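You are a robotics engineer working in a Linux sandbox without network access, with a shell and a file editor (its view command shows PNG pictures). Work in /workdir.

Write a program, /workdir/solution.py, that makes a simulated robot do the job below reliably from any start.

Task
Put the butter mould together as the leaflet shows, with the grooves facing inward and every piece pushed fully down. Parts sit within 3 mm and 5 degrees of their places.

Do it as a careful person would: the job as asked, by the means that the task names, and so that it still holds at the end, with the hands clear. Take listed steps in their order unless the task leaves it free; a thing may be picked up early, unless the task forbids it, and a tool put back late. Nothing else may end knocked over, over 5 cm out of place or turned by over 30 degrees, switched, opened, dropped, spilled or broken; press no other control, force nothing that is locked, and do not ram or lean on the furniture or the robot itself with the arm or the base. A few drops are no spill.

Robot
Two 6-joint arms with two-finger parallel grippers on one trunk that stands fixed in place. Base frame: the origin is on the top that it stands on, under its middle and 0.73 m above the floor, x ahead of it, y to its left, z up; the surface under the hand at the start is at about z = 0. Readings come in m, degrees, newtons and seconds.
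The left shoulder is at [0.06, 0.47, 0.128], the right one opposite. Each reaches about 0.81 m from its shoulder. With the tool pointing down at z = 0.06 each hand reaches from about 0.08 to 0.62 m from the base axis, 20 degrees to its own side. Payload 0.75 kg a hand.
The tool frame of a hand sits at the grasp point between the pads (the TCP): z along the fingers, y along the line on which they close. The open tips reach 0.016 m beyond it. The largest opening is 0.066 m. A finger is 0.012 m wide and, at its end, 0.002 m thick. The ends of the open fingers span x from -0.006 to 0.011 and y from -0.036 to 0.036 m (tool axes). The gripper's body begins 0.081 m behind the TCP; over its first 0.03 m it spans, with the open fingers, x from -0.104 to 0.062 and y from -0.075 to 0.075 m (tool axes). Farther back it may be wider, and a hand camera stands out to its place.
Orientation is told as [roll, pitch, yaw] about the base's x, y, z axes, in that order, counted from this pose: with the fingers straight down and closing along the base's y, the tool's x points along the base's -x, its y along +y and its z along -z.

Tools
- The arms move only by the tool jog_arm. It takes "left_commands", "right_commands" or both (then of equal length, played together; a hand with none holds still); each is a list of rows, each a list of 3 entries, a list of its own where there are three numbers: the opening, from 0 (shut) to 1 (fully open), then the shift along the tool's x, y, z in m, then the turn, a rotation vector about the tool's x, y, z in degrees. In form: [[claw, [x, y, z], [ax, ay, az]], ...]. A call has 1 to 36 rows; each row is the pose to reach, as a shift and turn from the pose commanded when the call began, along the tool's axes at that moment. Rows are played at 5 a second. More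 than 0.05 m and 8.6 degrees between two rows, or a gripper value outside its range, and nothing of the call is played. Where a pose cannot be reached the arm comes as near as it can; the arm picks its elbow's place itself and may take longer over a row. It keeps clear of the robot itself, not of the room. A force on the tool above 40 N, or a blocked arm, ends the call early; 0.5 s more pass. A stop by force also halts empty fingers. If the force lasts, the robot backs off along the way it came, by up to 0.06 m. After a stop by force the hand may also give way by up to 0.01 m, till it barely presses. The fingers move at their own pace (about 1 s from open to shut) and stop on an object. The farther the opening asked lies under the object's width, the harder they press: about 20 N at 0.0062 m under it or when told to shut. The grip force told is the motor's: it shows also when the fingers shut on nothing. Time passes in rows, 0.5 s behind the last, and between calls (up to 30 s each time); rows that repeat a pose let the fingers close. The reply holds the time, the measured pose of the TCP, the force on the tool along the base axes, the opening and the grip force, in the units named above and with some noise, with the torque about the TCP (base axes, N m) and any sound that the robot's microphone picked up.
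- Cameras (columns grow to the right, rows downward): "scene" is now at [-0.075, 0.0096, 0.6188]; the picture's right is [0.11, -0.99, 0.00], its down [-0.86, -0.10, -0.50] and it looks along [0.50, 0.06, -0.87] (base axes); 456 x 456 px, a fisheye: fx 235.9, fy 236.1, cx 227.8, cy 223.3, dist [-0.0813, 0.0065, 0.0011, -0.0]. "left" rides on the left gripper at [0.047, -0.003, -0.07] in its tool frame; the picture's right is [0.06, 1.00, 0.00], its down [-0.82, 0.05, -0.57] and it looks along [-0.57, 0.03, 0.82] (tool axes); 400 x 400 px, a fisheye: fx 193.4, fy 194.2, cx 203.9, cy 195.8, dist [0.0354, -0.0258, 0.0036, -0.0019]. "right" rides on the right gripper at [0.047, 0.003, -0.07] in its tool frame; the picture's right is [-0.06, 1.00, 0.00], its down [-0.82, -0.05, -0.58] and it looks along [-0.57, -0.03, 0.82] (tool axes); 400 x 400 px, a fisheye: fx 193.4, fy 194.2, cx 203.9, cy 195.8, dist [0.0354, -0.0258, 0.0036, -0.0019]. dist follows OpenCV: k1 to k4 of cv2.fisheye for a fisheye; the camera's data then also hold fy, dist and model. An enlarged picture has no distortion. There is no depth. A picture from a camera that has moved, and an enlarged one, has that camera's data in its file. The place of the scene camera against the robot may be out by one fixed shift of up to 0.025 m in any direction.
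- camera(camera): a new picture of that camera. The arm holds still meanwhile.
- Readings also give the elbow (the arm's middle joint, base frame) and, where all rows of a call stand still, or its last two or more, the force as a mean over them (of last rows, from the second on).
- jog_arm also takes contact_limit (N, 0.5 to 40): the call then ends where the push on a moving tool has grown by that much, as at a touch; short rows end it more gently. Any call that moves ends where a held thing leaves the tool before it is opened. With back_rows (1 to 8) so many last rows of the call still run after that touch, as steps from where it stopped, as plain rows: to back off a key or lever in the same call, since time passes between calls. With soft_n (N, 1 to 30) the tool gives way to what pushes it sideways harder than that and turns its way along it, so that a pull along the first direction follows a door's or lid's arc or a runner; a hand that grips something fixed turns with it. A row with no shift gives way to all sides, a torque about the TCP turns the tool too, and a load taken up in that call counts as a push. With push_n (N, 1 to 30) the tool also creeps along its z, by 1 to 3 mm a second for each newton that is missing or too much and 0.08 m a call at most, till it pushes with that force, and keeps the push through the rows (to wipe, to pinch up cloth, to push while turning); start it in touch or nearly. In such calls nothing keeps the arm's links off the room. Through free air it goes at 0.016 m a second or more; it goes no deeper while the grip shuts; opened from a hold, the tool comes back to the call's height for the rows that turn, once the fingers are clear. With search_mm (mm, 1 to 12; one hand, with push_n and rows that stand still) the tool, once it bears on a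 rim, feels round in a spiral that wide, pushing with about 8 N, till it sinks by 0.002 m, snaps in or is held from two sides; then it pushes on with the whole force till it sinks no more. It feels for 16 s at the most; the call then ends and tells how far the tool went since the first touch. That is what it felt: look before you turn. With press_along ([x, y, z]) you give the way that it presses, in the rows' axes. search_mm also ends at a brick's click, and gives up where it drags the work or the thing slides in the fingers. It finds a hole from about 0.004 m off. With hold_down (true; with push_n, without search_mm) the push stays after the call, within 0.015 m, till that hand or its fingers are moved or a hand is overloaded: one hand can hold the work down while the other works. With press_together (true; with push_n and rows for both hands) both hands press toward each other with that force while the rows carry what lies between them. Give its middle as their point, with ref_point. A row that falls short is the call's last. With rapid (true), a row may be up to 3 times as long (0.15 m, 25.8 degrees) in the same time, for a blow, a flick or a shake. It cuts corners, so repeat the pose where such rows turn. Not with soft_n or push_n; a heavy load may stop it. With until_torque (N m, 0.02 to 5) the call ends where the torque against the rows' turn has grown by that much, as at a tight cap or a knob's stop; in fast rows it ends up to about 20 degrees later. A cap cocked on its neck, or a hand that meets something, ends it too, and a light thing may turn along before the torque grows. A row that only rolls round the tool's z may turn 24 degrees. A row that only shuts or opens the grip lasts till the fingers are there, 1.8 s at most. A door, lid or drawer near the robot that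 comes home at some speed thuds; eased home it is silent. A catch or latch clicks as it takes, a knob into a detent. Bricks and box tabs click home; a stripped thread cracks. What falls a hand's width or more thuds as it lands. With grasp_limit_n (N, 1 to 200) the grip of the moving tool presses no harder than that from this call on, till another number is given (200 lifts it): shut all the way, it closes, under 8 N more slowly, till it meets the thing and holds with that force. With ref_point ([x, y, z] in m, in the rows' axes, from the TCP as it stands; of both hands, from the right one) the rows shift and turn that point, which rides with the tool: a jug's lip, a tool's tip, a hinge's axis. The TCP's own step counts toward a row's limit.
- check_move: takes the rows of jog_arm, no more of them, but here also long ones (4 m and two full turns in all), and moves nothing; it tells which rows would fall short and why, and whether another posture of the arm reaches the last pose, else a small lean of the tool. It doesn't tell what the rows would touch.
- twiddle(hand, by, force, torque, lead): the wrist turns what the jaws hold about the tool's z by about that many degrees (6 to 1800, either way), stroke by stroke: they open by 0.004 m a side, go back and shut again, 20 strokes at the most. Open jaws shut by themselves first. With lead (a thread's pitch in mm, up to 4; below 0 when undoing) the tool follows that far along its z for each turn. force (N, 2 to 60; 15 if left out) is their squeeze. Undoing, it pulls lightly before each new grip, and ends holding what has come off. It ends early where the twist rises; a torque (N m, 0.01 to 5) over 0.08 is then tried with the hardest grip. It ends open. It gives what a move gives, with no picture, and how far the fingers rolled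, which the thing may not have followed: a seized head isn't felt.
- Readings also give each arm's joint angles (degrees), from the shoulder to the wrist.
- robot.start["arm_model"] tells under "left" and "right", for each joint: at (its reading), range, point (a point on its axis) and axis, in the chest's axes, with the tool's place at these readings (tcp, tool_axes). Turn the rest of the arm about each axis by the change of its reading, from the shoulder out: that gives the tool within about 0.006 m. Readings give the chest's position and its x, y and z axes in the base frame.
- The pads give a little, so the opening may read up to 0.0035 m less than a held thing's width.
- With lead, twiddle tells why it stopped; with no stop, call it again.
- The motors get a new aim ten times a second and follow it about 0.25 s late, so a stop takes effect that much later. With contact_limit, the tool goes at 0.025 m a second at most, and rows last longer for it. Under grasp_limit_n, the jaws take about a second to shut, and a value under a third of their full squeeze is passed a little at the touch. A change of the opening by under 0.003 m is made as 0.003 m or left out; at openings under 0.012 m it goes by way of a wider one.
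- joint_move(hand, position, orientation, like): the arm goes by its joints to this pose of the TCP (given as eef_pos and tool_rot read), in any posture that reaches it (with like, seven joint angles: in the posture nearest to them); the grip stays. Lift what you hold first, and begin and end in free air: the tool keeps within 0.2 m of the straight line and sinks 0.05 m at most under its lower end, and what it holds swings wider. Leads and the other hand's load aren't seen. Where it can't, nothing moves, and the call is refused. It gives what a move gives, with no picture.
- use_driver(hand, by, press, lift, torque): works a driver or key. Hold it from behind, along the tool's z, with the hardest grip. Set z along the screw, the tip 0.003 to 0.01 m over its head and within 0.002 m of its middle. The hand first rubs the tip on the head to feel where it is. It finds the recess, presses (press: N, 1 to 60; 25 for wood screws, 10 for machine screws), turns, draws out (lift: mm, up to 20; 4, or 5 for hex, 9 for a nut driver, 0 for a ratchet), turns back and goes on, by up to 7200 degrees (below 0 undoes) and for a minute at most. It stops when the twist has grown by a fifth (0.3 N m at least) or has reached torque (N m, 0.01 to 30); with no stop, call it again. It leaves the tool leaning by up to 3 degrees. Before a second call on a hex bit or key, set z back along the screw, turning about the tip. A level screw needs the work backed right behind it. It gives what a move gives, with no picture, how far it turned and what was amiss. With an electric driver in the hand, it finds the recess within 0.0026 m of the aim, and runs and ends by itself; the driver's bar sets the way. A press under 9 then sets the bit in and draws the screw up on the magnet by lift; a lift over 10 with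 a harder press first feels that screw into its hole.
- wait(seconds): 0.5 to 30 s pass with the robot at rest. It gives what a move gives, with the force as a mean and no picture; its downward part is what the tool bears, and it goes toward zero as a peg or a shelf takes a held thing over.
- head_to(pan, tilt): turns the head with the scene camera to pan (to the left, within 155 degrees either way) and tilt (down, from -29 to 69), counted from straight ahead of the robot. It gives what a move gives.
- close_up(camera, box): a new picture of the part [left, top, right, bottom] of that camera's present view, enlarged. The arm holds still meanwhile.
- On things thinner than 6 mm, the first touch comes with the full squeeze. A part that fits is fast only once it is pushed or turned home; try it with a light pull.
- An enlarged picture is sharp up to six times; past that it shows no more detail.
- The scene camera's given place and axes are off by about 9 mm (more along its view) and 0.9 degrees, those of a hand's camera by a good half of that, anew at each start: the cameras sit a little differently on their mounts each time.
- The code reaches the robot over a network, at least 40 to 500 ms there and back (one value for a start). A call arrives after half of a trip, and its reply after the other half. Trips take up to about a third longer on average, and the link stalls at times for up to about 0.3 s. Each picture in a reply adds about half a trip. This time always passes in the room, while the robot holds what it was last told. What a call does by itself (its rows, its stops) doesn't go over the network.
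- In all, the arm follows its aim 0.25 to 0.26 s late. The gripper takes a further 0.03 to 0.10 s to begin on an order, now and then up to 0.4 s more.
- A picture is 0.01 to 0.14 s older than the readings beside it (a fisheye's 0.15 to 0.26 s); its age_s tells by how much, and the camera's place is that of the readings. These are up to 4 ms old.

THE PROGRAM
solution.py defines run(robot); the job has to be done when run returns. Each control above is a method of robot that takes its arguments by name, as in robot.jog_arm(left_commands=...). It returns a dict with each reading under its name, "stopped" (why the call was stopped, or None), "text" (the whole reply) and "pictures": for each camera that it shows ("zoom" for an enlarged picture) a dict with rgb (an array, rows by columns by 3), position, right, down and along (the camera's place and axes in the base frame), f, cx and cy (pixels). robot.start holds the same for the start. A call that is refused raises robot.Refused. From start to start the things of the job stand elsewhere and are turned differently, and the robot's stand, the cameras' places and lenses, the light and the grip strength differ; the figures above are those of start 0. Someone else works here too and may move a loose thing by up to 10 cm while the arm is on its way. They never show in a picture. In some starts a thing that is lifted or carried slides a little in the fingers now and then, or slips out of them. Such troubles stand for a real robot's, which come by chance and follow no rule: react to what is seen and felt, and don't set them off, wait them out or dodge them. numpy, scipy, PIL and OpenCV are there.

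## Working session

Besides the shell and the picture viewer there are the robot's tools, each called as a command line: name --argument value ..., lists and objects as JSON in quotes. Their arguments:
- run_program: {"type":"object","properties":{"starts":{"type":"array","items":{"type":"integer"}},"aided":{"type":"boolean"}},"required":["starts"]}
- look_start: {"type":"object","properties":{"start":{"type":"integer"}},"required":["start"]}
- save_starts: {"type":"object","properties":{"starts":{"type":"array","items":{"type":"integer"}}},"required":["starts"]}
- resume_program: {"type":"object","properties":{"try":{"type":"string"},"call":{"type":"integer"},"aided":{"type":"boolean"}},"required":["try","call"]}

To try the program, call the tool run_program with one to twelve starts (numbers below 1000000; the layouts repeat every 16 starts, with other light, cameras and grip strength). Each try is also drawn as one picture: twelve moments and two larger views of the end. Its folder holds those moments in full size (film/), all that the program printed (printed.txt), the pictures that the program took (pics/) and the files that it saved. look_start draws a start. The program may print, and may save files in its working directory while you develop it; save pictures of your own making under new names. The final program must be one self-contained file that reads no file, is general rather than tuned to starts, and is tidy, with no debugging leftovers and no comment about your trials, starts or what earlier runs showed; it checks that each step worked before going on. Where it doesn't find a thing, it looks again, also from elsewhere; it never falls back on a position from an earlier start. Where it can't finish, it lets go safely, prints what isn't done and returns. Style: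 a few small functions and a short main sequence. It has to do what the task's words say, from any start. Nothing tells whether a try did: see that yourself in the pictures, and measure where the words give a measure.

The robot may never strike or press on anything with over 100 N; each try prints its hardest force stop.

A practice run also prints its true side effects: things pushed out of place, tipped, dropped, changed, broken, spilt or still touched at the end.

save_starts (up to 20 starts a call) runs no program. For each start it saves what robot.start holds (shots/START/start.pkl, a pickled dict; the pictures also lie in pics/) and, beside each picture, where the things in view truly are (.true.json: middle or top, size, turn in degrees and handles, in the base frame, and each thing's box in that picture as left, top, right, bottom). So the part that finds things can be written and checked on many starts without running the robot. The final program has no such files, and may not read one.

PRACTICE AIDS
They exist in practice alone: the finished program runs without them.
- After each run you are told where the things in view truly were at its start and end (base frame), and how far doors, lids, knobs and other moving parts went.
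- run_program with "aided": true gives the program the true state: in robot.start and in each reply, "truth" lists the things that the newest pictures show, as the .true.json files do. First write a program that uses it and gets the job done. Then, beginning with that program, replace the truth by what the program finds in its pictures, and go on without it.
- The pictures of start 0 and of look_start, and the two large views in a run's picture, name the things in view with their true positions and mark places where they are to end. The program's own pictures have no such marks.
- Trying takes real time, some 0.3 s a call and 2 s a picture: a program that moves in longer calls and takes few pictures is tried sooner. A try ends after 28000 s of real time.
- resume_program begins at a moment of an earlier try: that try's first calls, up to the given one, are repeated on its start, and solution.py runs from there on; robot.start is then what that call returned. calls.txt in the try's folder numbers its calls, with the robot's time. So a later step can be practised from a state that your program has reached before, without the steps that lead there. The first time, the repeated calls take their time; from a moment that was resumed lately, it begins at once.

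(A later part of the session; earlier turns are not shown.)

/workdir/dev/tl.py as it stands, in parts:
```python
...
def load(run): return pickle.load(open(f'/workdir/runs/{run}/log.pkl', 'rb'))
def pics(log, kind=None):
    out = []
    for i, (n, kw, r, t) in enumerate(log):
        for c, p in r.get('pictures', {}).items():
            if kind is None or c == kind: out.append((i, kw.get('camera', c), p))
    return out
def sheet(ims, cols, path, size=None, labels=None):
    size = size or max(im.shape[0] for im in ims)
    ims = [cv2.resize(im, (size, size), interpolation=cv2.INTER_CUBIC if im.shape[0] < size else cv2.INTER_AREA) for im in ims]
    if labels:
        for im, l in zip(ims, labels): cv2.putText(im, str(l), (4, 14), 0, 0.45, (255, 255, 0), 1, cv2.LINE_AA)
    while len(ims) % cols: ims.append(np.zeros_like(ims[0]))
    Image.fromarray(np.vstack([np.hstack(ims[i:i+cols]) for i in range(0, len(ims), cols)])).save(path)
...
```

View /tmp/a.png

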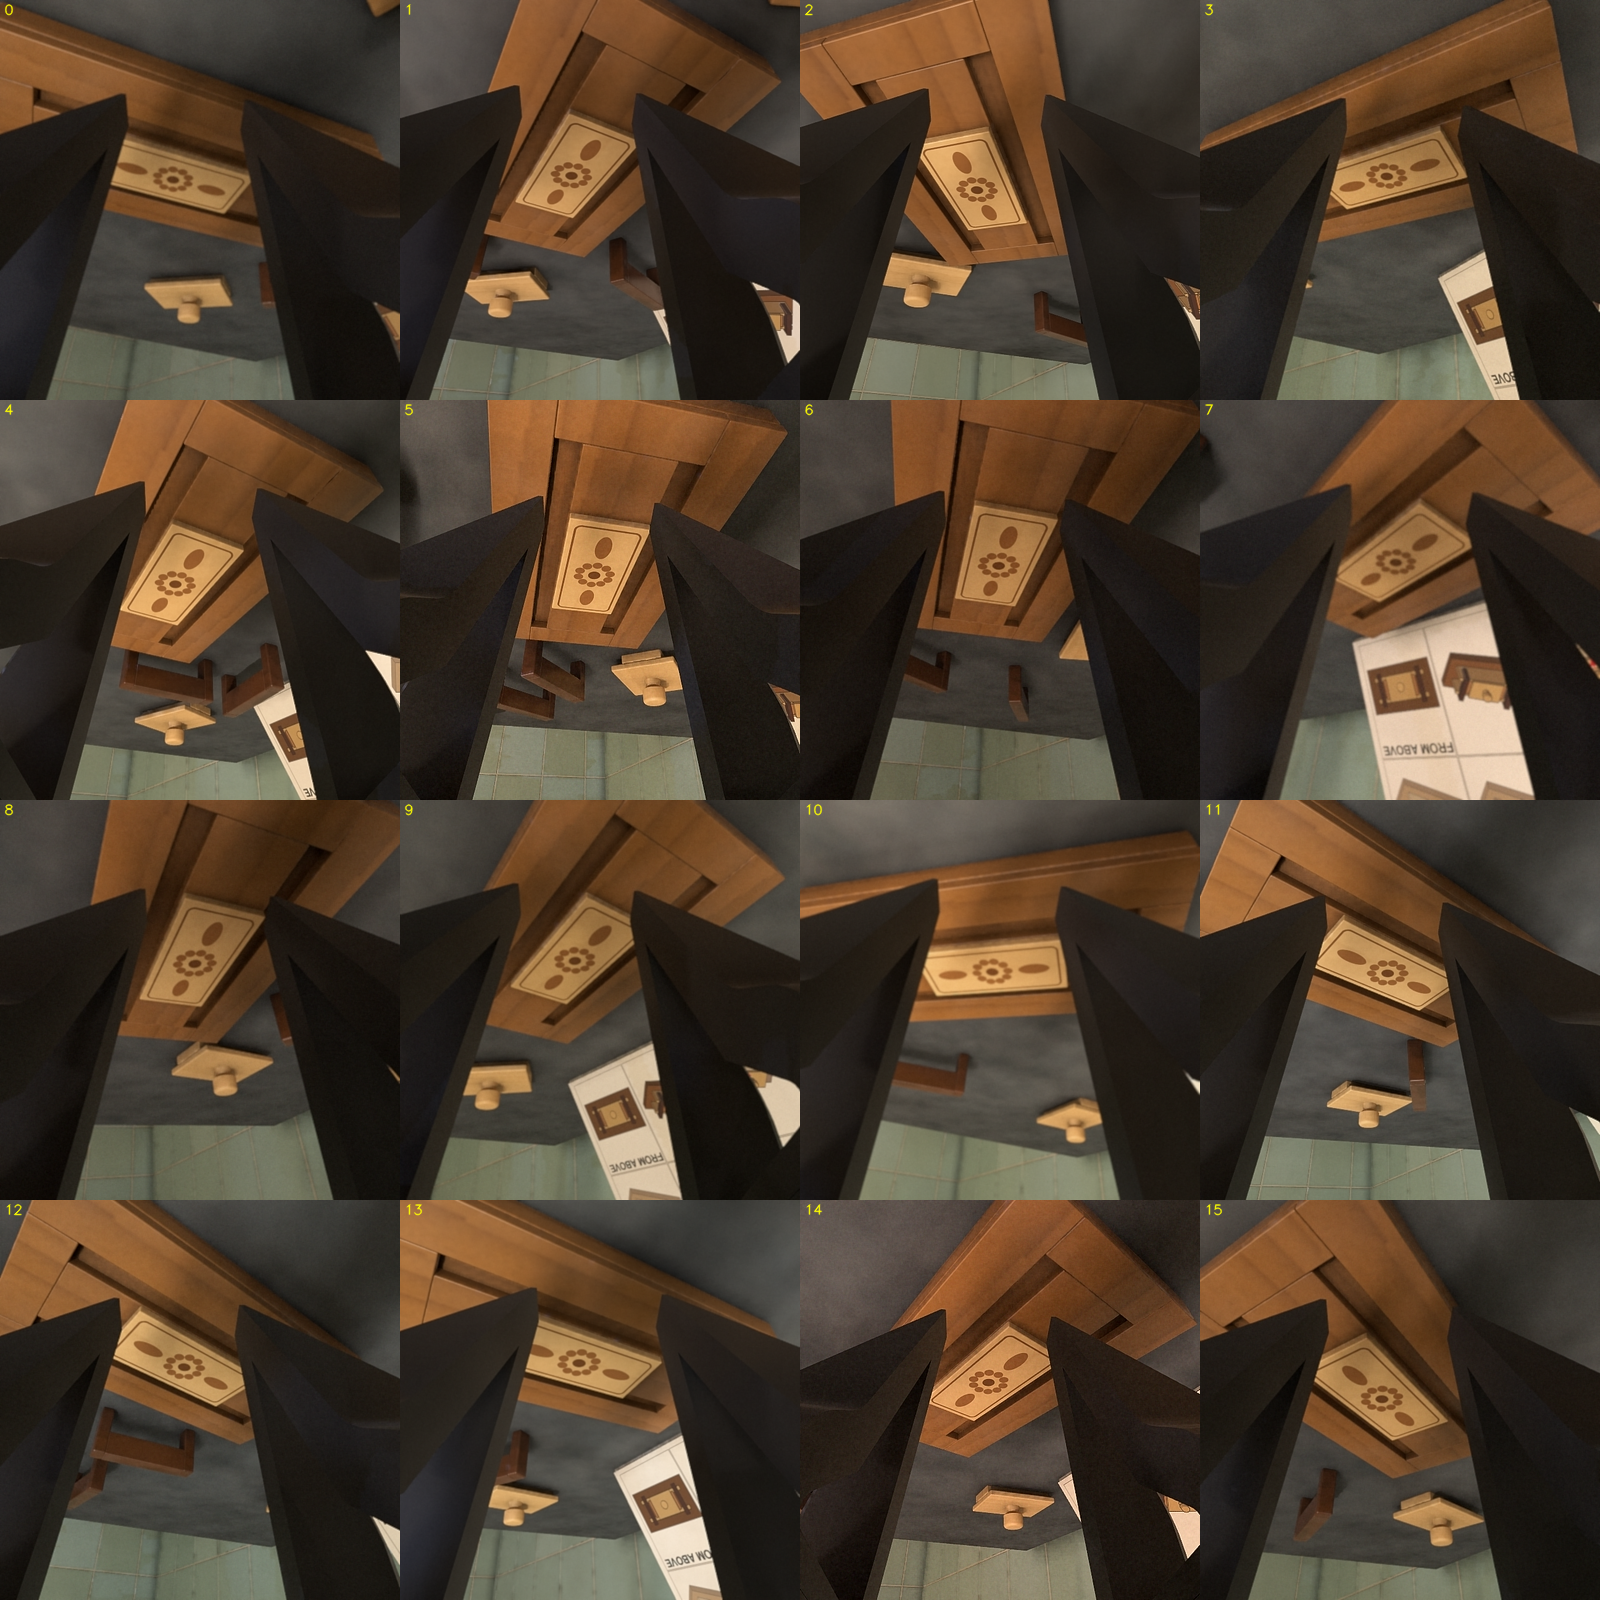

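```bash
mkdir -p /workdir/src; cd /workdir/src; cat > a_geometry.py <<'E'
"""Puts the butter mould together: long boards, end boards, yokes, presser.

Every part is a model of blocks whose edges are fitted to the pictures. One hand
carries a part while the other watches it from the side.
"""
import itertools

import cv2
import numpy as np
from scipy.spatial.transform import Rotation

MM, DEG = 1e-3, np.pi / 180
inv, norm = np.linalg.inv, np.linalg.norm
RANDOM = np.random.default_rng(0)


class Trouble(Exception):
    """A step did not go as planned."""


# ---------------------------------------------------------------- geometry

def shift(x=0.0, y=0.0, z=0.0):
    pose = np.eye(4)
    pose[:3, 3] = x, y, z
    return pose


def turn(axis, angle):
    i, j = {'x': (1, 2), 'y': (2, 0), 'z': (0, 1)}[axis]
    pose = np.eye(4)
    pose[i, i] = pose[j, j] = np.cos(angle)
    pose[j, i], pose[i, j] = np.sin(angle), -np.sin(angle)
    return pose


def apply(pose, points):
    return points @ pose[:3, :3].T + pose[:3, 3]


def nudged(pose, step):
    """The pose shifted by step[:3] and turned about its own origin by step[3:]."""
    result = shift(*(pose[:3, 3] + step[:3]))
    result[:3, :3] = cv2.Rodrigues(np.array(step[3:], float))[0] @ pose[:3, :3]
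    return result


def step_between(a, b):
    return np.r_[b[:3, 3] - a[:3, 3], Rotation.from_matrix(b[:3, :3] @ a[:3, :3].T).as_rotvec()]


def spread(mm, degrees, flat=False):
    """Uncertainty of a pose; a flat one keeps its height and stays level."""
    return np.repeat([mm * MM, degrees * DEG], 3) * ([1, 1, 1e-4, 1e-4, 1e-4, 1] if flat else 1)


def block(x, y, z, x_end=None, y_end=None):
    """Corners of a block from its ranges in mm; it may taper to other ranges at the second z."""
    faces = sorted([(z[0], x, y), (z[1], x_end or x, y_end or y)])
    return MM * np.array([[[(sorted(xs)[i], sorted(ys)[j], h) for h, xs, ys in faces]
                           for j in (0, 1)] for i in (0, 1)])


class Shape:
    """A union of blocks, with points along its edges. Rough blocks only hide and collide."""

    def __init__(self, blocks, rough=(), spacing=3 * MM):
        corners = np.array([*blocks, *rough])
        faces = np.stack([corners.take(side, axis) for axis in (1, 2, 3) for side in (0, 1)], 1)
        normals = np.cross(faces[:, :, 1, 1] - faces[:, :, 0, 0], faces[:, :, 1, 0] - faces[:, :, 0, 1])
        middles = faces.mean((2, 3))
        outward = np.sign(((middles - middles.mean(1, keepdims=True)) * normals).sum(2, keepdims=True))
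        normals *= outward / norm(normals, axis=2, keepdims=True)
        self.normals = normals.transpose(1, 0, 2).reshape(-1, 3)
        self.offsets = (normals * middles).sum(2).T.reshape(-1, 1)
        self.low, self.high = corners.min((0, 1, 2, 3)), corners.max((0, 1, 2, 3))
        self.middle, self.radius = (self.low + self.high) / 2, norm(self.high - self.low) / 2
        self.points, self.tangents = self._edges(corners[:len(blocks)], normals, spacing)
        self.outline = self._edges(corners, normals, max(3 * spacing, self.radius / 12))[0]

    def _edges(self, corners, normals, spacing):
        found = [np.empty((0, 6))]
        for b, axis, i, j in itertools.product(range(len(corners)), range(3), (0, 1), (0, 1)):
            start, end = np.moveaxis(corners[b], axis, 0)[:, i, j]
            count = max(2, round(norm(end - start) / spacing))
            points = start + np.outer((np.arange(count) + 0.5) / count, end - start)
            m, n = (normals[b, 2 * other + side] for other, side in zip(np.delete(range(3), axis), (i, j)))
            filled = sum(self.distance(points + 5e-5 * (s * m + t * n)) < 0 for s in (-1, 1) for t in (-1, 1))
            found.append(np.c_[points, np.tile((end - start) / norm(end - start), (count, 1))][filled % 2 == 1])
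        return np.hsplit(np.vstack(found), 2)

    def distance(self, points):
        return (self.normals @ points.T - self.offsets).reshape(6, -1, len(points)).max(0).min(0)

    def hides(self, eye, points, margin):
        """Which points lie behind the shape, grown by the margin, as seen from the eye."""
        rate = self.normals @ (points - eye).T
        reach = (self.offsets + margin - (self.normals @ eye)[:, None]) / (rate + 1e-12)
        enter = np.where(rate + 1e-12 < 0, reach, -9).reshape(6, -1, len(points)).max(0)
        leave = np.where(rate + 1e-12 > 0, reach, 9).reshape(6, -1, len(points)).min(0)
        return ((enter < leave) & (enter > 0) & (enter < 0.998)).any(0)


class Frame:
    """A pose that hangs on a parent frame (None: the robot's base) and may carry a shape."""

    def __init__(self, name, local=None, parent=None, shape=None, margin=-0.03 * MM):
        self.name, self.parent, self.shape, self.margin = name, parent, shape, margin
        self.local = np.eye(4) if local is None else local

    @property
    def parent_pose(self):
        return self.parent.pose if self.parent else np.eye(4)

    @property
    def pose(self):
        return self.parent_pose @ self.local

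    @property
    def chain(self):
        return [self] + (self.parent.chain if self.parent else [])

    def put(self, pose, parent=None):
        self.parent = parent
        self.local = inv(self.parent_pose) @ pose


# ---------------------------------------------------------------- the things, in mm from their feet

SIDES = (-1, 1)
BASE = Shape(
    [block((-130, 130), (-75, 75), (0, 20)), block((-103, 103), (-26.75, 26.75), (20, 28)),
     block((-54, 54), (-26.5, 26.5), (28, 34))]
    + [block((-130, 130), (42.25 * s, 75 * s), (20, 28)) for s in SIDES]
    + [block((103 * s, 130 * s), (-42.25, 42.25), (20, 28)) for s in SIDES])
LONG_BOARD = Shape(
    [block((-54.25, 54.25), (-7, 7), (0, 60))]
    + [block((a * s, b * s), (face, 7), (0, top)) for s in SIDES for a, b, face, top in
       ((54.25, 65.75, -2, 60), (65.75, 71, -7, 60), (71, 91, -7, 52), (91, 102, -7, 60))])
END_BOARD = Shape([block((-31.5, 31.5), (-4.9, 4.9), (0.3, 51.7))], spacing=2 * MM)
YOKE = Shape([block((-42.3, 42.3), (-9, 9), (26, 51))]
             + [block((42.3 * s, 55 * s), (-9, 9), (0, 51)) for s in SIDES], spacing=2 * MM)
PRESSER = Shape(
    [block((-53.5, 53.5), (-26.3, 26.3), (0, 12)), block((-53.5, 53.5), (-41.5, 41.5), (12, 18))],
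    rough=[block((-13, 13), (-13, 13), (18, 50))], spacing=2 * MM)
RACK = Shape(
    [block((-115, 115), (-85, 85), (0, 6))]
    + [block((42 * s, 78 * s), y, (6, 16)) for s in SIDES
       for y in ((-85, -67.5), (-52, -8.5), (8.5, 53.5), (65.5, 85))])
LEAFLET = Shape([block((-210, 210), (-96, 96), (0, 265), y_end=(36, 39))], spacing=8 * MM)
E
cat > b_vision.py <<'E'


# ---------------------------------------------------------------- fitting shapes to pictures

class View:
    """An undistorted picture together with the frame of its camera."""

    def __init__(self, camera, image, focal, centre):
        self.camera, self.focal, self.centre = camera, focal, np.array(centre)
        self.image = cv2.GaussianBlur(image, (0, 0), 0.7)
        self.size = np.array(image.shape[1::-1])
        self.chamfer = None

    def project(self, points):
        local = apply(inv(self.camera.pose), points)
        depth = np.maximum(local[..., 2], 5 * MM)
        return self.centre + self.focal * local[..., :2] / depth[..., None], depth

    def slopes(self, points):
        """How the pixels of these points move as the points move."""
        pixels, depth = self.project(points)
        axes = self.camera.pose[:3, :3].T
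        return (self.focal * axes[:2] - (pixels - self.centre)[:, :, None] * axes[2]) / depth[:, None, None]

    def lookup(self, table, pixels, *layer):
        index = np.clip(pixels + 0.5, 0, self.size - 1).astype(int)
        return table[(*layer, index[..., 1], index[..., 0])]

    def edge_distance(self, pixels, directions):
        """Pixels to the nearest edge that runs about the same way."""
        if self.chamfer is None:
            dx, dy = (cv2.Sobel(self.image, -1, *order) for order in ((1, 0), (0, 1)))
            edges = cv2.Canny(np.int16(dx * 500), np.int16(dy * 500), 35, 70, L2gradient=True) > 0
            doubled = np.arctan2(2 * (dx * dy).sum(2), (dx * dx - dy * dy).sum(2))
            self.chamfer = np.array([
                cv2.distanceTransform(np.uint8(~edges | (np.cos(doubled - k * np.pi / 6) < 0.85)), cv2.DIST_L2, 3)
                for k in range(12)])
        layer = np.round(np.arctan2(directions[..., 0], -directions[..., 1]) * 12 / np.pi).astype(int) % 12
        return self.lookup(self.chamfer, pixels, layer)

    def edge_offset(self, pixels, normals, reach):
        """Offset along each normal to the likeliest edge within reach, or NaN."""
        steps = np.arange(-reach - 1, reach + 1.1, 0.5)
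        line = pixels[:, None] + normals[:, None] * steps[:, None]
        beside = normals[:, None, ::-1] * [1.5, -1.5]
        profile = sum(cv2.remap(self.image, np.float32(line + k * beside), None, cv2.INTER_CUBIC,
                                borderMode=cv2.BORDER_REPLICATE) for k in (-1, 0, 1)) / 3
        slope = norm(profile[:, 2:] - profile[:, :-2], axis=2)
        before, here, after = slope[:, :-2], slope[:, 1:-1], slope[:, 2:]
        merit = np.minimum(here, 0.12) * np.exp(-1.4 * (steps[2:-2] / reach) ** 2)
        merit *= (here > before) & (here >= after) & (here > 0.025)
        best = np.arange(len(pixels)), merit.argmax(1)
        fine = (before - after)[best] / np.minimum((before - 2 * here + after)[best], -1e-6) / 4
        return np.where(merit[best] > 0, steps[2:-2][best[1]] + fine, np.nan)


class Sighting:
    """The edge points of one thing that nothing hides in one view."""

    def __init__(self, view, thing, solids):
        self.view, self.thing = view, thing
        self.local, self.tangents = thing.shape.points, thing.shape.tangents
        points, pixels, directions = self.now()
        shown = np.flatnonzero((pixels > 4).all(1) & (pixels < view.size - 5).all(1)
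                               & (norm(directions, axis=1) > 0.3 * view.focal / view.project(points)[1]))
        for solid in solids:
            if len(shown):
                back, margin = inv(solid.pose), -0.03 * MM if solid is thing else solid.margin
                eye = apply(back, view.camera.pose[:3, 3])
                shown = shown[~solid.shape.hides(eye, apply(back, points[shown]), margin)]
        self.local, self.tangents = self.local[shown], self.tangents[shown]

    def now(self):
        """The points in the room, their pixels and their edges' directions in the picture."""
        pose = self.thing.pose
        points = apply(pose, self.local)
        directions = np.einsum('nij,nj->ni', self.view.slopes(points), self.tangents @ pose[:3, :3].T)
        return points, self.view.project(points)[0], directions

    def motion(self, frame, points):
        """How the pixels move as the frame is nudged."""
        sign = (frame in self.thing.chain) - (frame in self.view.camera.chain)
        axes = frame.parent_pose[:3, :3]
        slopes = sign * self.view.slopes(points) @ axes
        return np.concatenate([slopes, np.cross(((points - frame.pose[:3, 3]) @ axes)[:, None], slopes)], 2)

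    def errors(self, reach):
        """Points, normals, pixel offsets to the picture's edges, and the offsets' expected size."""
        points, pixels, directions = self.now()
        normals = directions[:, ::-1] * [1, -1] / norm(directions, axis=1, keepdims=True)
        noise = np.hypot(0.4, 0.2 * MM * self.view.focal / self.view.project(points)[1])
        return points, normals, self.view.edge_offset(pixels, normals, reach), noise


def sightings(views, things, solids):
    every = (Sighting(view, thing, solids) for view in views for thing in things)
    return [seen for seen in every if len(seen.local) > 3]


def support(seen):
    """The share of the visible edge points that lie on edges in the pictures."""
    hits = [abs(offset) < 2 * noise for _, _, offset, noise in (s.errors(3) for s in seen)]
    return np.concatenate(hits).mean() if hits else 0.0


def search(frame, sigma, seen):
    """Moves the frame, within its uncertainty, to where the edges match best."""
    share = -(-sum(len(s.local) for s in seen) // 350)
    parts = []
    for s in seen:
        points, pixels, directions = (a[::share] for a in s.now())
        parts.append((s.view, pixels, directions, s.motion(frame, points) * sigma))
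    if not parts:
        return
    motion = np.concatenate([p[3] for p in parts]).reshape(-1, 6)
    stiffness = 2 * motion.T @ motion / len(motion)
    guesses = np.r_[np.zeros((1, 6)), RANDOM.normal(size=(3000, 6))]
    for blur in (8, 5, 3, 2):
        cost = sum(np.minimum(view.edge_distance(pixels + np.tensordot(guesses, moves, (1, 2)), directions),
                              blur).sum(1) for view, pixels, directions, moves in parts)
        cost = 2 * cost / len(motion) / blur + 0.004 * (guesses ** 2).sum(1)
        best = guesses[np.argsort(cost)[:5 * blur]]
        scatter = np.linalg.cholesky(inv(3 * np.eye(6) + stiffness / (0.35 * blur) ** 2))
        guesses = np.r_[best, np.repeat(best, 30, 0) + RANDOM.normal(size=(30 * len(best), 6)) @ scatter.T]
    frame.local = nudged(frame.local, best[0] * sigma)


def refine(free, seen, reaches=(4, 3, 2, 2)):
    """Least-squares fit of the free frames {frame: sigma} to the edges. Returns their covariances."""
    start = {frame: frame.local for frame in free}
    sigma = np.concatenate(list(free.values()))
    information = np.eye(len(sigma))
    for reach in reaches if seen else ():
        rows, wanted = [], []
        for s in seen:
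            points, normals, offset, noise = s.errors(reach)
            good = np.isfinite(offset)
            moves = np.concatenate([s.motion(frame, points) for frame in free], 2)
            rows.append((np.einsum('ni,nij->nj', normals, moves) * sigma / noise[:, None])[good])
            wanted.append((offset / noise)[good])
        rows, wanted = np.vstack(rows), np.concatenate(wanted)
        moved = np.concatenate([step_between(start[frame], frame.local) for frame in free]) / sigma
        change = np.zeros(len(sigma))
        for _ in range(5):
            weighted = rows.T * 0.2 / (1 + ((wanted - rows @ change) / (0.5 * reach)) ** 2)
            information = weighted @ rows + np.eye(len(sigma))
            change = np.linalg.solve(information, weighted @ wanted - moved)
        for frame, step in zip(free, (change * sigma).reshape(-1, 6)):
            frame.local = nudged(frame.local, step)
    return inv(information) * np.outer(sigma, sigma)
E
cat > /workdir/dev/lib.py <<'E'
import glob,sys
sys.path.insert(0,'/workdir/dev')
from tl import *
for _f in sorted(glob.glob('/workdir/src/[a-y]_*.py')): exec(compile(open(_f).read(),_f,'exec'))
np.set_printoptions(precision=3,suppress=True,linewidth=170)
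def survey_log(s): return load(f"{'011' if s<8 else '012'}_start{s}")
def overlay(view,seen,scale=2):
    im=np.clip(np.exp(view.image)-40,0,255).astype(np.uint8)
    im=cv2.resize(im,None,fx=scale,fy=scale,interpolation=cv2.INTER_CUBIC)
    for s in seen:
        if s.view is not view: continue
        _,_,off,noise=s.errors(3)
        for q,o,n in zip(s.now()[1],off,noise):
            cv2.circle(im,tuple(np.round(((q+.5)*scale-.5)*16).astype(int)),12,(0,255,0) if abs(o)<2*n else (255,0,255),-1,cv2.LINE_AA,4)
    return im
def campose(p):
    T=np.eye(4); u,s,vt=np.linalg.svd(np.c_[p['right'],p['down'],p['along']]); T[:3,:3]=u@vt; T[:3,3]=p['position']; return T
def mkview(cam,p): return View(cam,np.log(np.float32(p['rgb'])+40),p['f'],(p['cx'],p['cy']))
def readpose(r,h):
    T=shift(*r[h+'_eef_pos']); T[:3,:3]=Rotation.from_euler('xyz',r[h+'_tool_rot'],degrees=True).as_matrix()@np.diag([-1.,1,-1]); return T
def tpose(t): return shift(*t['centre'][:2],t['foot_top_z'][0])@turn('z',t['yaw']*DEG)
E
cd /workdir/dev; cat > t1.py <<'E'
from lib import *
import time
ims=[]
for s in range(16):
    log=survey_log(s); tr=log[4][2]['truth']
    base=Frame('base',tpose([t for t in tr if t['name']=='mould base'][0]),shape=BASE)
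    for h,i,j in (('left',12,14),('right',20,22)):
        if log[j][0]!='close_up': print('skip',s,h); continue
        p=log[j][2]['pictures']['zoom']; H=readpose(log[i][2],h)
        hand=Frame('hand',H); cam=Frame('cam',inv(H)@campose(p),hand)
        t=time.time(); v=mkview(cam,p)
        search(hand,spread(5,2.5),sightings([v],[base],[base])); t1=time.time()
        search(hand,spread(2,0.7),sightings([v],[base],[base])); 
        seen=sightings([v],[base],[base]); refine({hand:spread(5,2)},seen); t2=time.time()
        d=step_between(H,hand.local)
        print(s,h,'%.2f'%support(seen),d[:3]*1000,d[3:]/DEG,'%.2f %.2f'%(t1-t,t2-t1))
        ims.append(overlay(v,seen,1))
sheet(ims[:20],5,'/tmp/a.png',400)
E
python t1.py
```

```text
0 left 0.76 [ 3.364  7.547 -3.659] [0.944 2.962 3.085] 0.12 0.07
0 right 0.72 [ 4.024 -7.96   6.581] [-3.285 -1.025  0.229] 0.08 0.07
1 left 0.80 [10.284  8.263 -3.176] [ 2.341  0.216 -1.368] 0.09 0.06
1 right 0.95 [-5.965 10.549 -3.746] [ 2.746  2.911 -3.798] 0.07 0.06
2 left 0.82 [ 8.021  9.67  -0.579] [ 1.644  1.619 -0.177] 0.07 0.06
2 right 0.85 [ 3.582 -1.59  -3.181] [-2.728 -1.561  0.864] 0.07 0.06
3 left 0.72 [-5.336  2.499  1.001] [0.89  2.443 1.895] 0.08 0.06
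3 right 0.78 [ 2.353 -0.17  -0.677] [ 0.492  2.802 -0.529] 0.07 0.06
4 left 0.80 [1.213 5.116 1.378] [1.396 0.318 1.963] 0.07 0.06
4 right 0.88 [ 0.167 -3.694  5.952] [-0.92  -1.675  3.928] 0.07 0.07
5 left 0.90 [-1.951  2.822  0.043] [-0.15  -1.253 -2.532] 0.08 0.06
5 right 0.82 [-2.218  6.659 -1.184] [-0.655 -1.285  1.097] 0.07 0.06
6 left 0.91 [-5.578 -6.441 -0.416] [-1.918  0.098  0.101] 0.07 0.06
6 right 0.88 [2.953 0.364 2.241] [-0.293  0.838 -2.436] 0.08 0.07
7 left 0.74 [-2.48  -5.011  1.526] [-3.085  1.814  2.41 ] 0.07 0.06
7 right 0.81 [3.05  3.76  1.085] [-0.742 -1.215 -0.336] 0.09 0.07
8 left 0.71 [ -0.808 -10.54   -6.072] [ 0.682 -5.701 -3.527] 0.07 0.06
8 right 0.78 [-2.658 -5.512  0.552] [-1.27   3.915 -5.688] 0.12 0.08
9 left 0.90 [9.265 3.017 3.398] [ 3.884 -3.327 -3.859] 0.08 0.08
9 right 0.89 [ 7.195  2.442 -0.806] [-1.668  0.341 -1.582] 0.08 0.07
10 left 0.64 [-6.674  0.427  2.959] [1.157 2.804 0.909] 0.07 0.07
10 right 0.74 [-3.238 -0.033  6.785] [-1.108 -0.388  0.382] 0.08 0.06
11 left 0.78 [6.407 7.626 4.01 ] [ 3.471 -2.853 -5.955] 0.08 0.06
11 right 0.80 [ 9.184 -3.697 -0.076] [-3.121 -0.022  0.185] 0.07 0.06
12 left 0.79 [ 1.045  0.256 -2.879] [-0.278  0.956  1.523] 0.08 0.07
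12 right 0.60 [-1.477 -4.255 10.531] [ 3.695  3.289 -1.625] 0.07 0.06
13 left 0.72 [-0.307 -6.332  0.653] [ 2.877 -3.276  0.614] 0.07 0.06
13 right 0.82 [-2.5   -1.433  6.941] [ 2.129  0.141 -1.249] 0.07 0.05
14 left 0.79 [-4.276  8.626  3.049] [ 1.106 -1.238 -2.081] 0.08 0.07
14 right 0.82 [ 0.45  -6.219  4.38 ] [-0.602  0.652 -2.887] 0.07 0.06
15 left 0.88 [  7.493   4.822 -10.058] [ 3.641 -0.517 -3.504] 0.10 0.07
15 right 0.83 [-4.071  6.836 -1.532] [ 1.135 -0.608  2.975] 0.07 0.05
```

View /tmp/a.png

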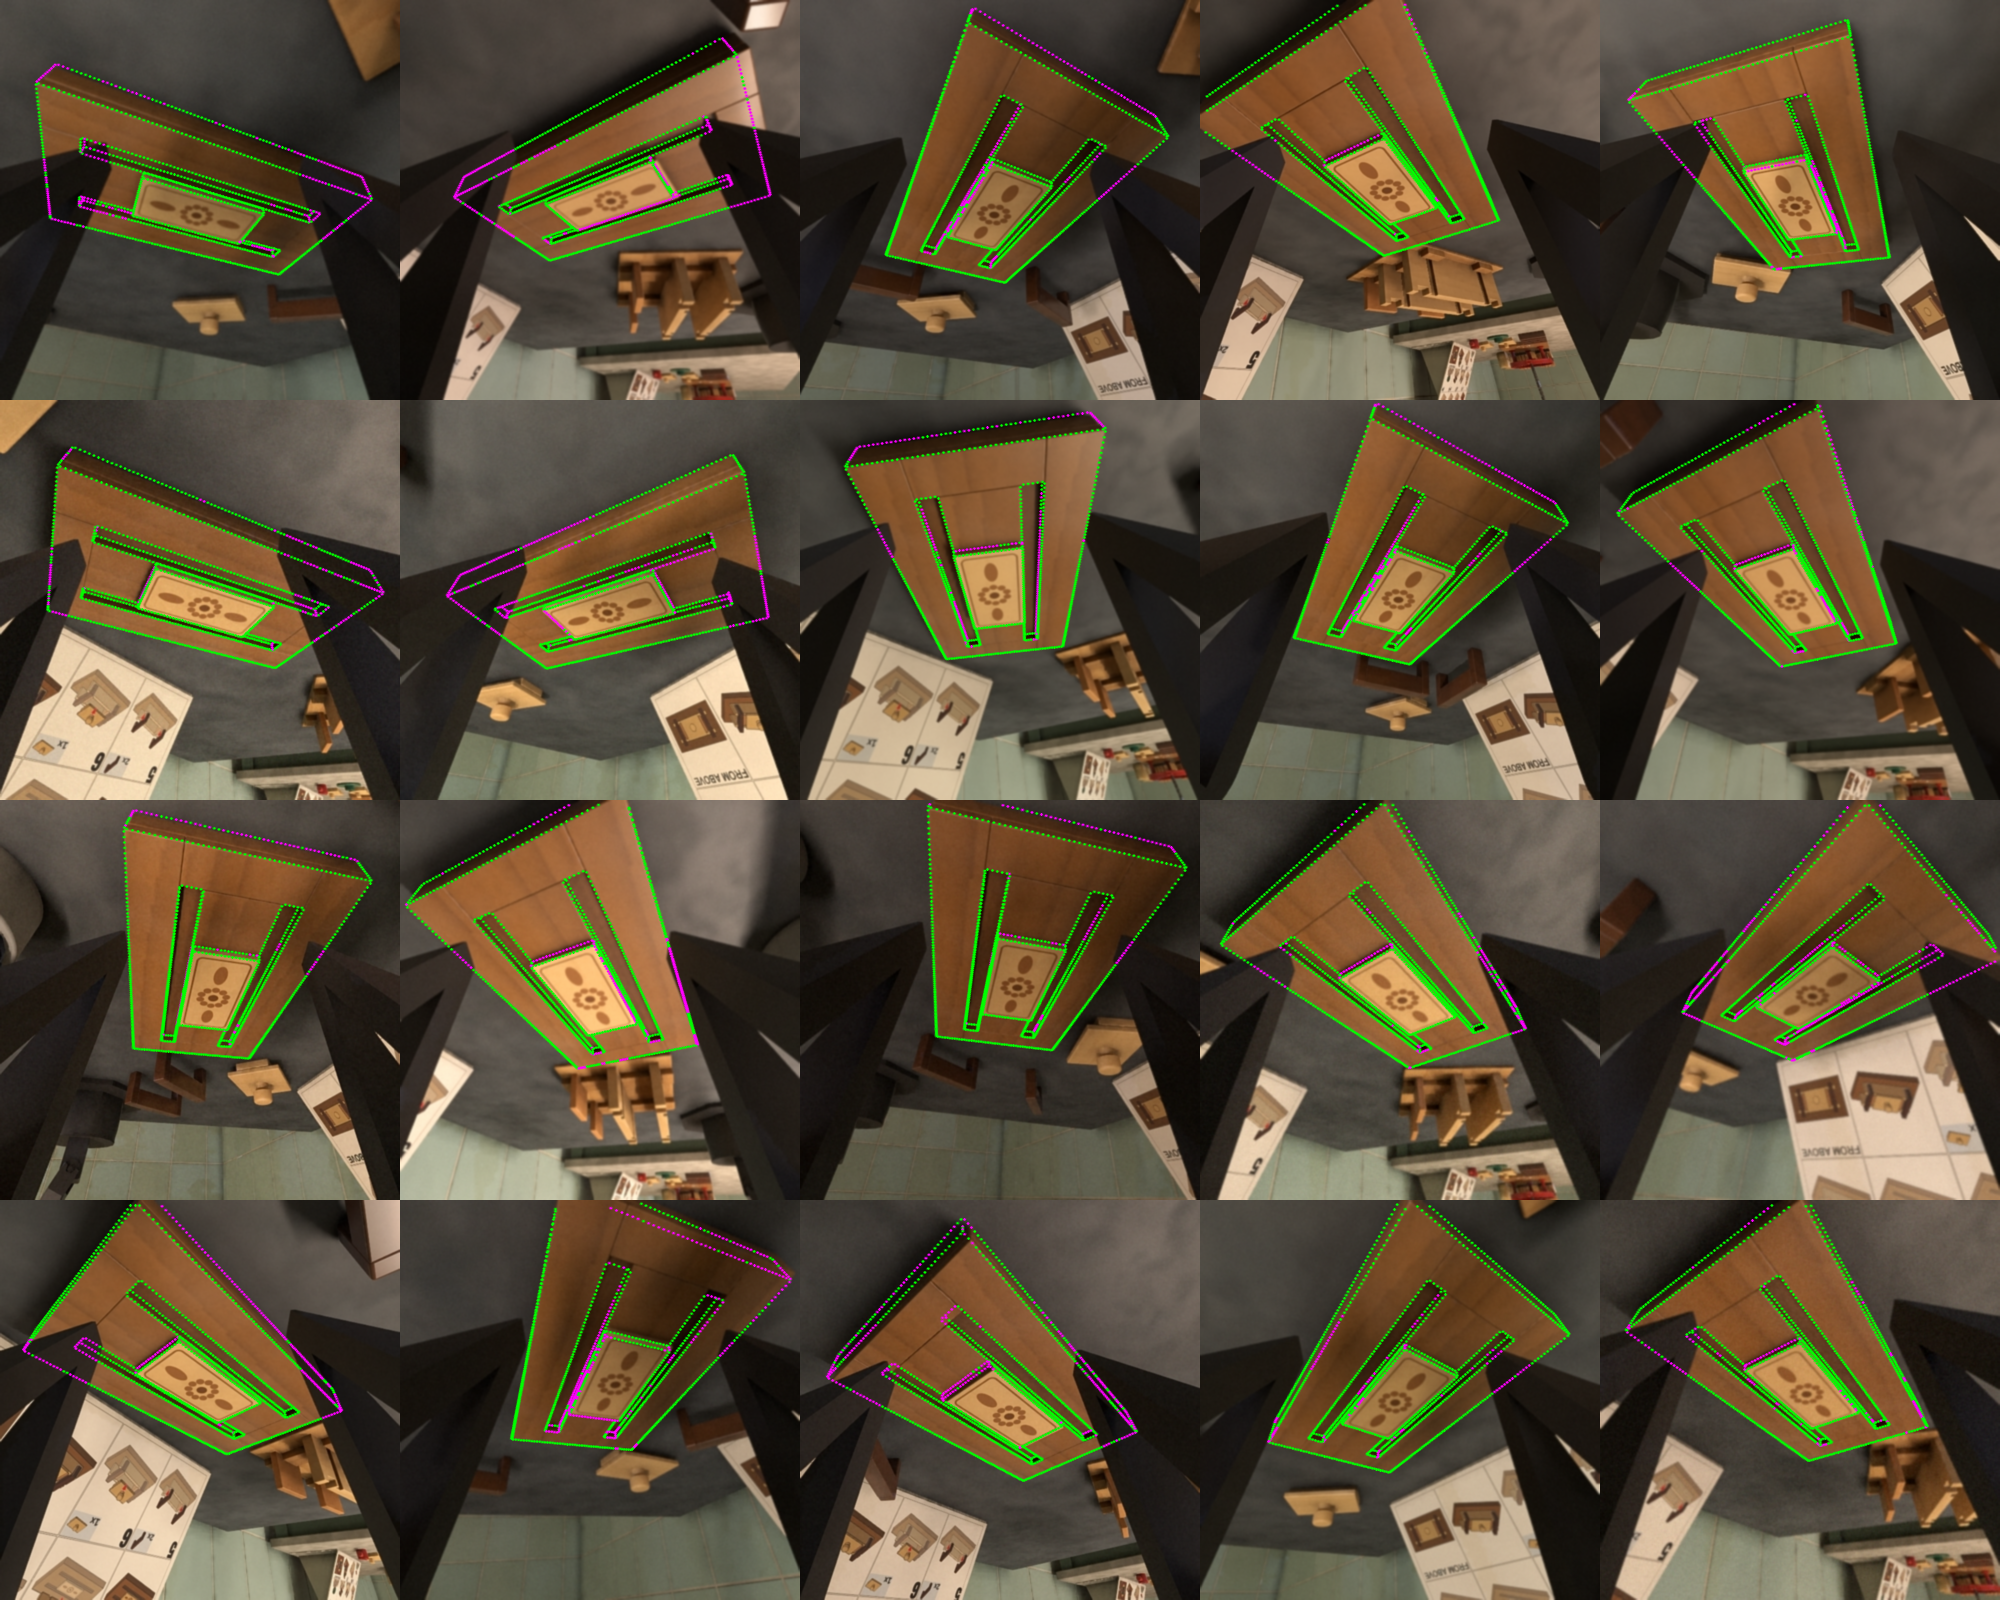

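```bash
cd /workdir/dev; cat > s3.py <<'E'
from lib import *
log=load('010_start3')
ps=[x for x in pics(log) if 'dist' not in x[2]]
for i,c,p in ps: print(i,c,round(p['f']),end='; ')
sheet([np.uint8(255*(p['rgb']/255.)**0.6) for i,c,p in ps],5,'/tmp/a.png',400,[f'{i} {c}' for i,c,p in ps])
E
python s3.py
```

```text
5 right 296; 7 right 524; 9 scene 828; 11 left 270; 15 right 296; 17 right 524; 19 scene 828; 21 left 272; 25 right 296; 27 right 524; 29 scene 828; 31 left 273; 35 right 296; 37 right 524; 39 scene 828; 41 left 273; 45 right 296; 47 right 524; 49 scene 828; 51 left 275; 55 right 296; 57 right 524; 59 scene 828; 61 left 272; 65 left 330; 68 left 330; 71 left 330; 74 left 330; 77 left 330; 80 left 330; 
```

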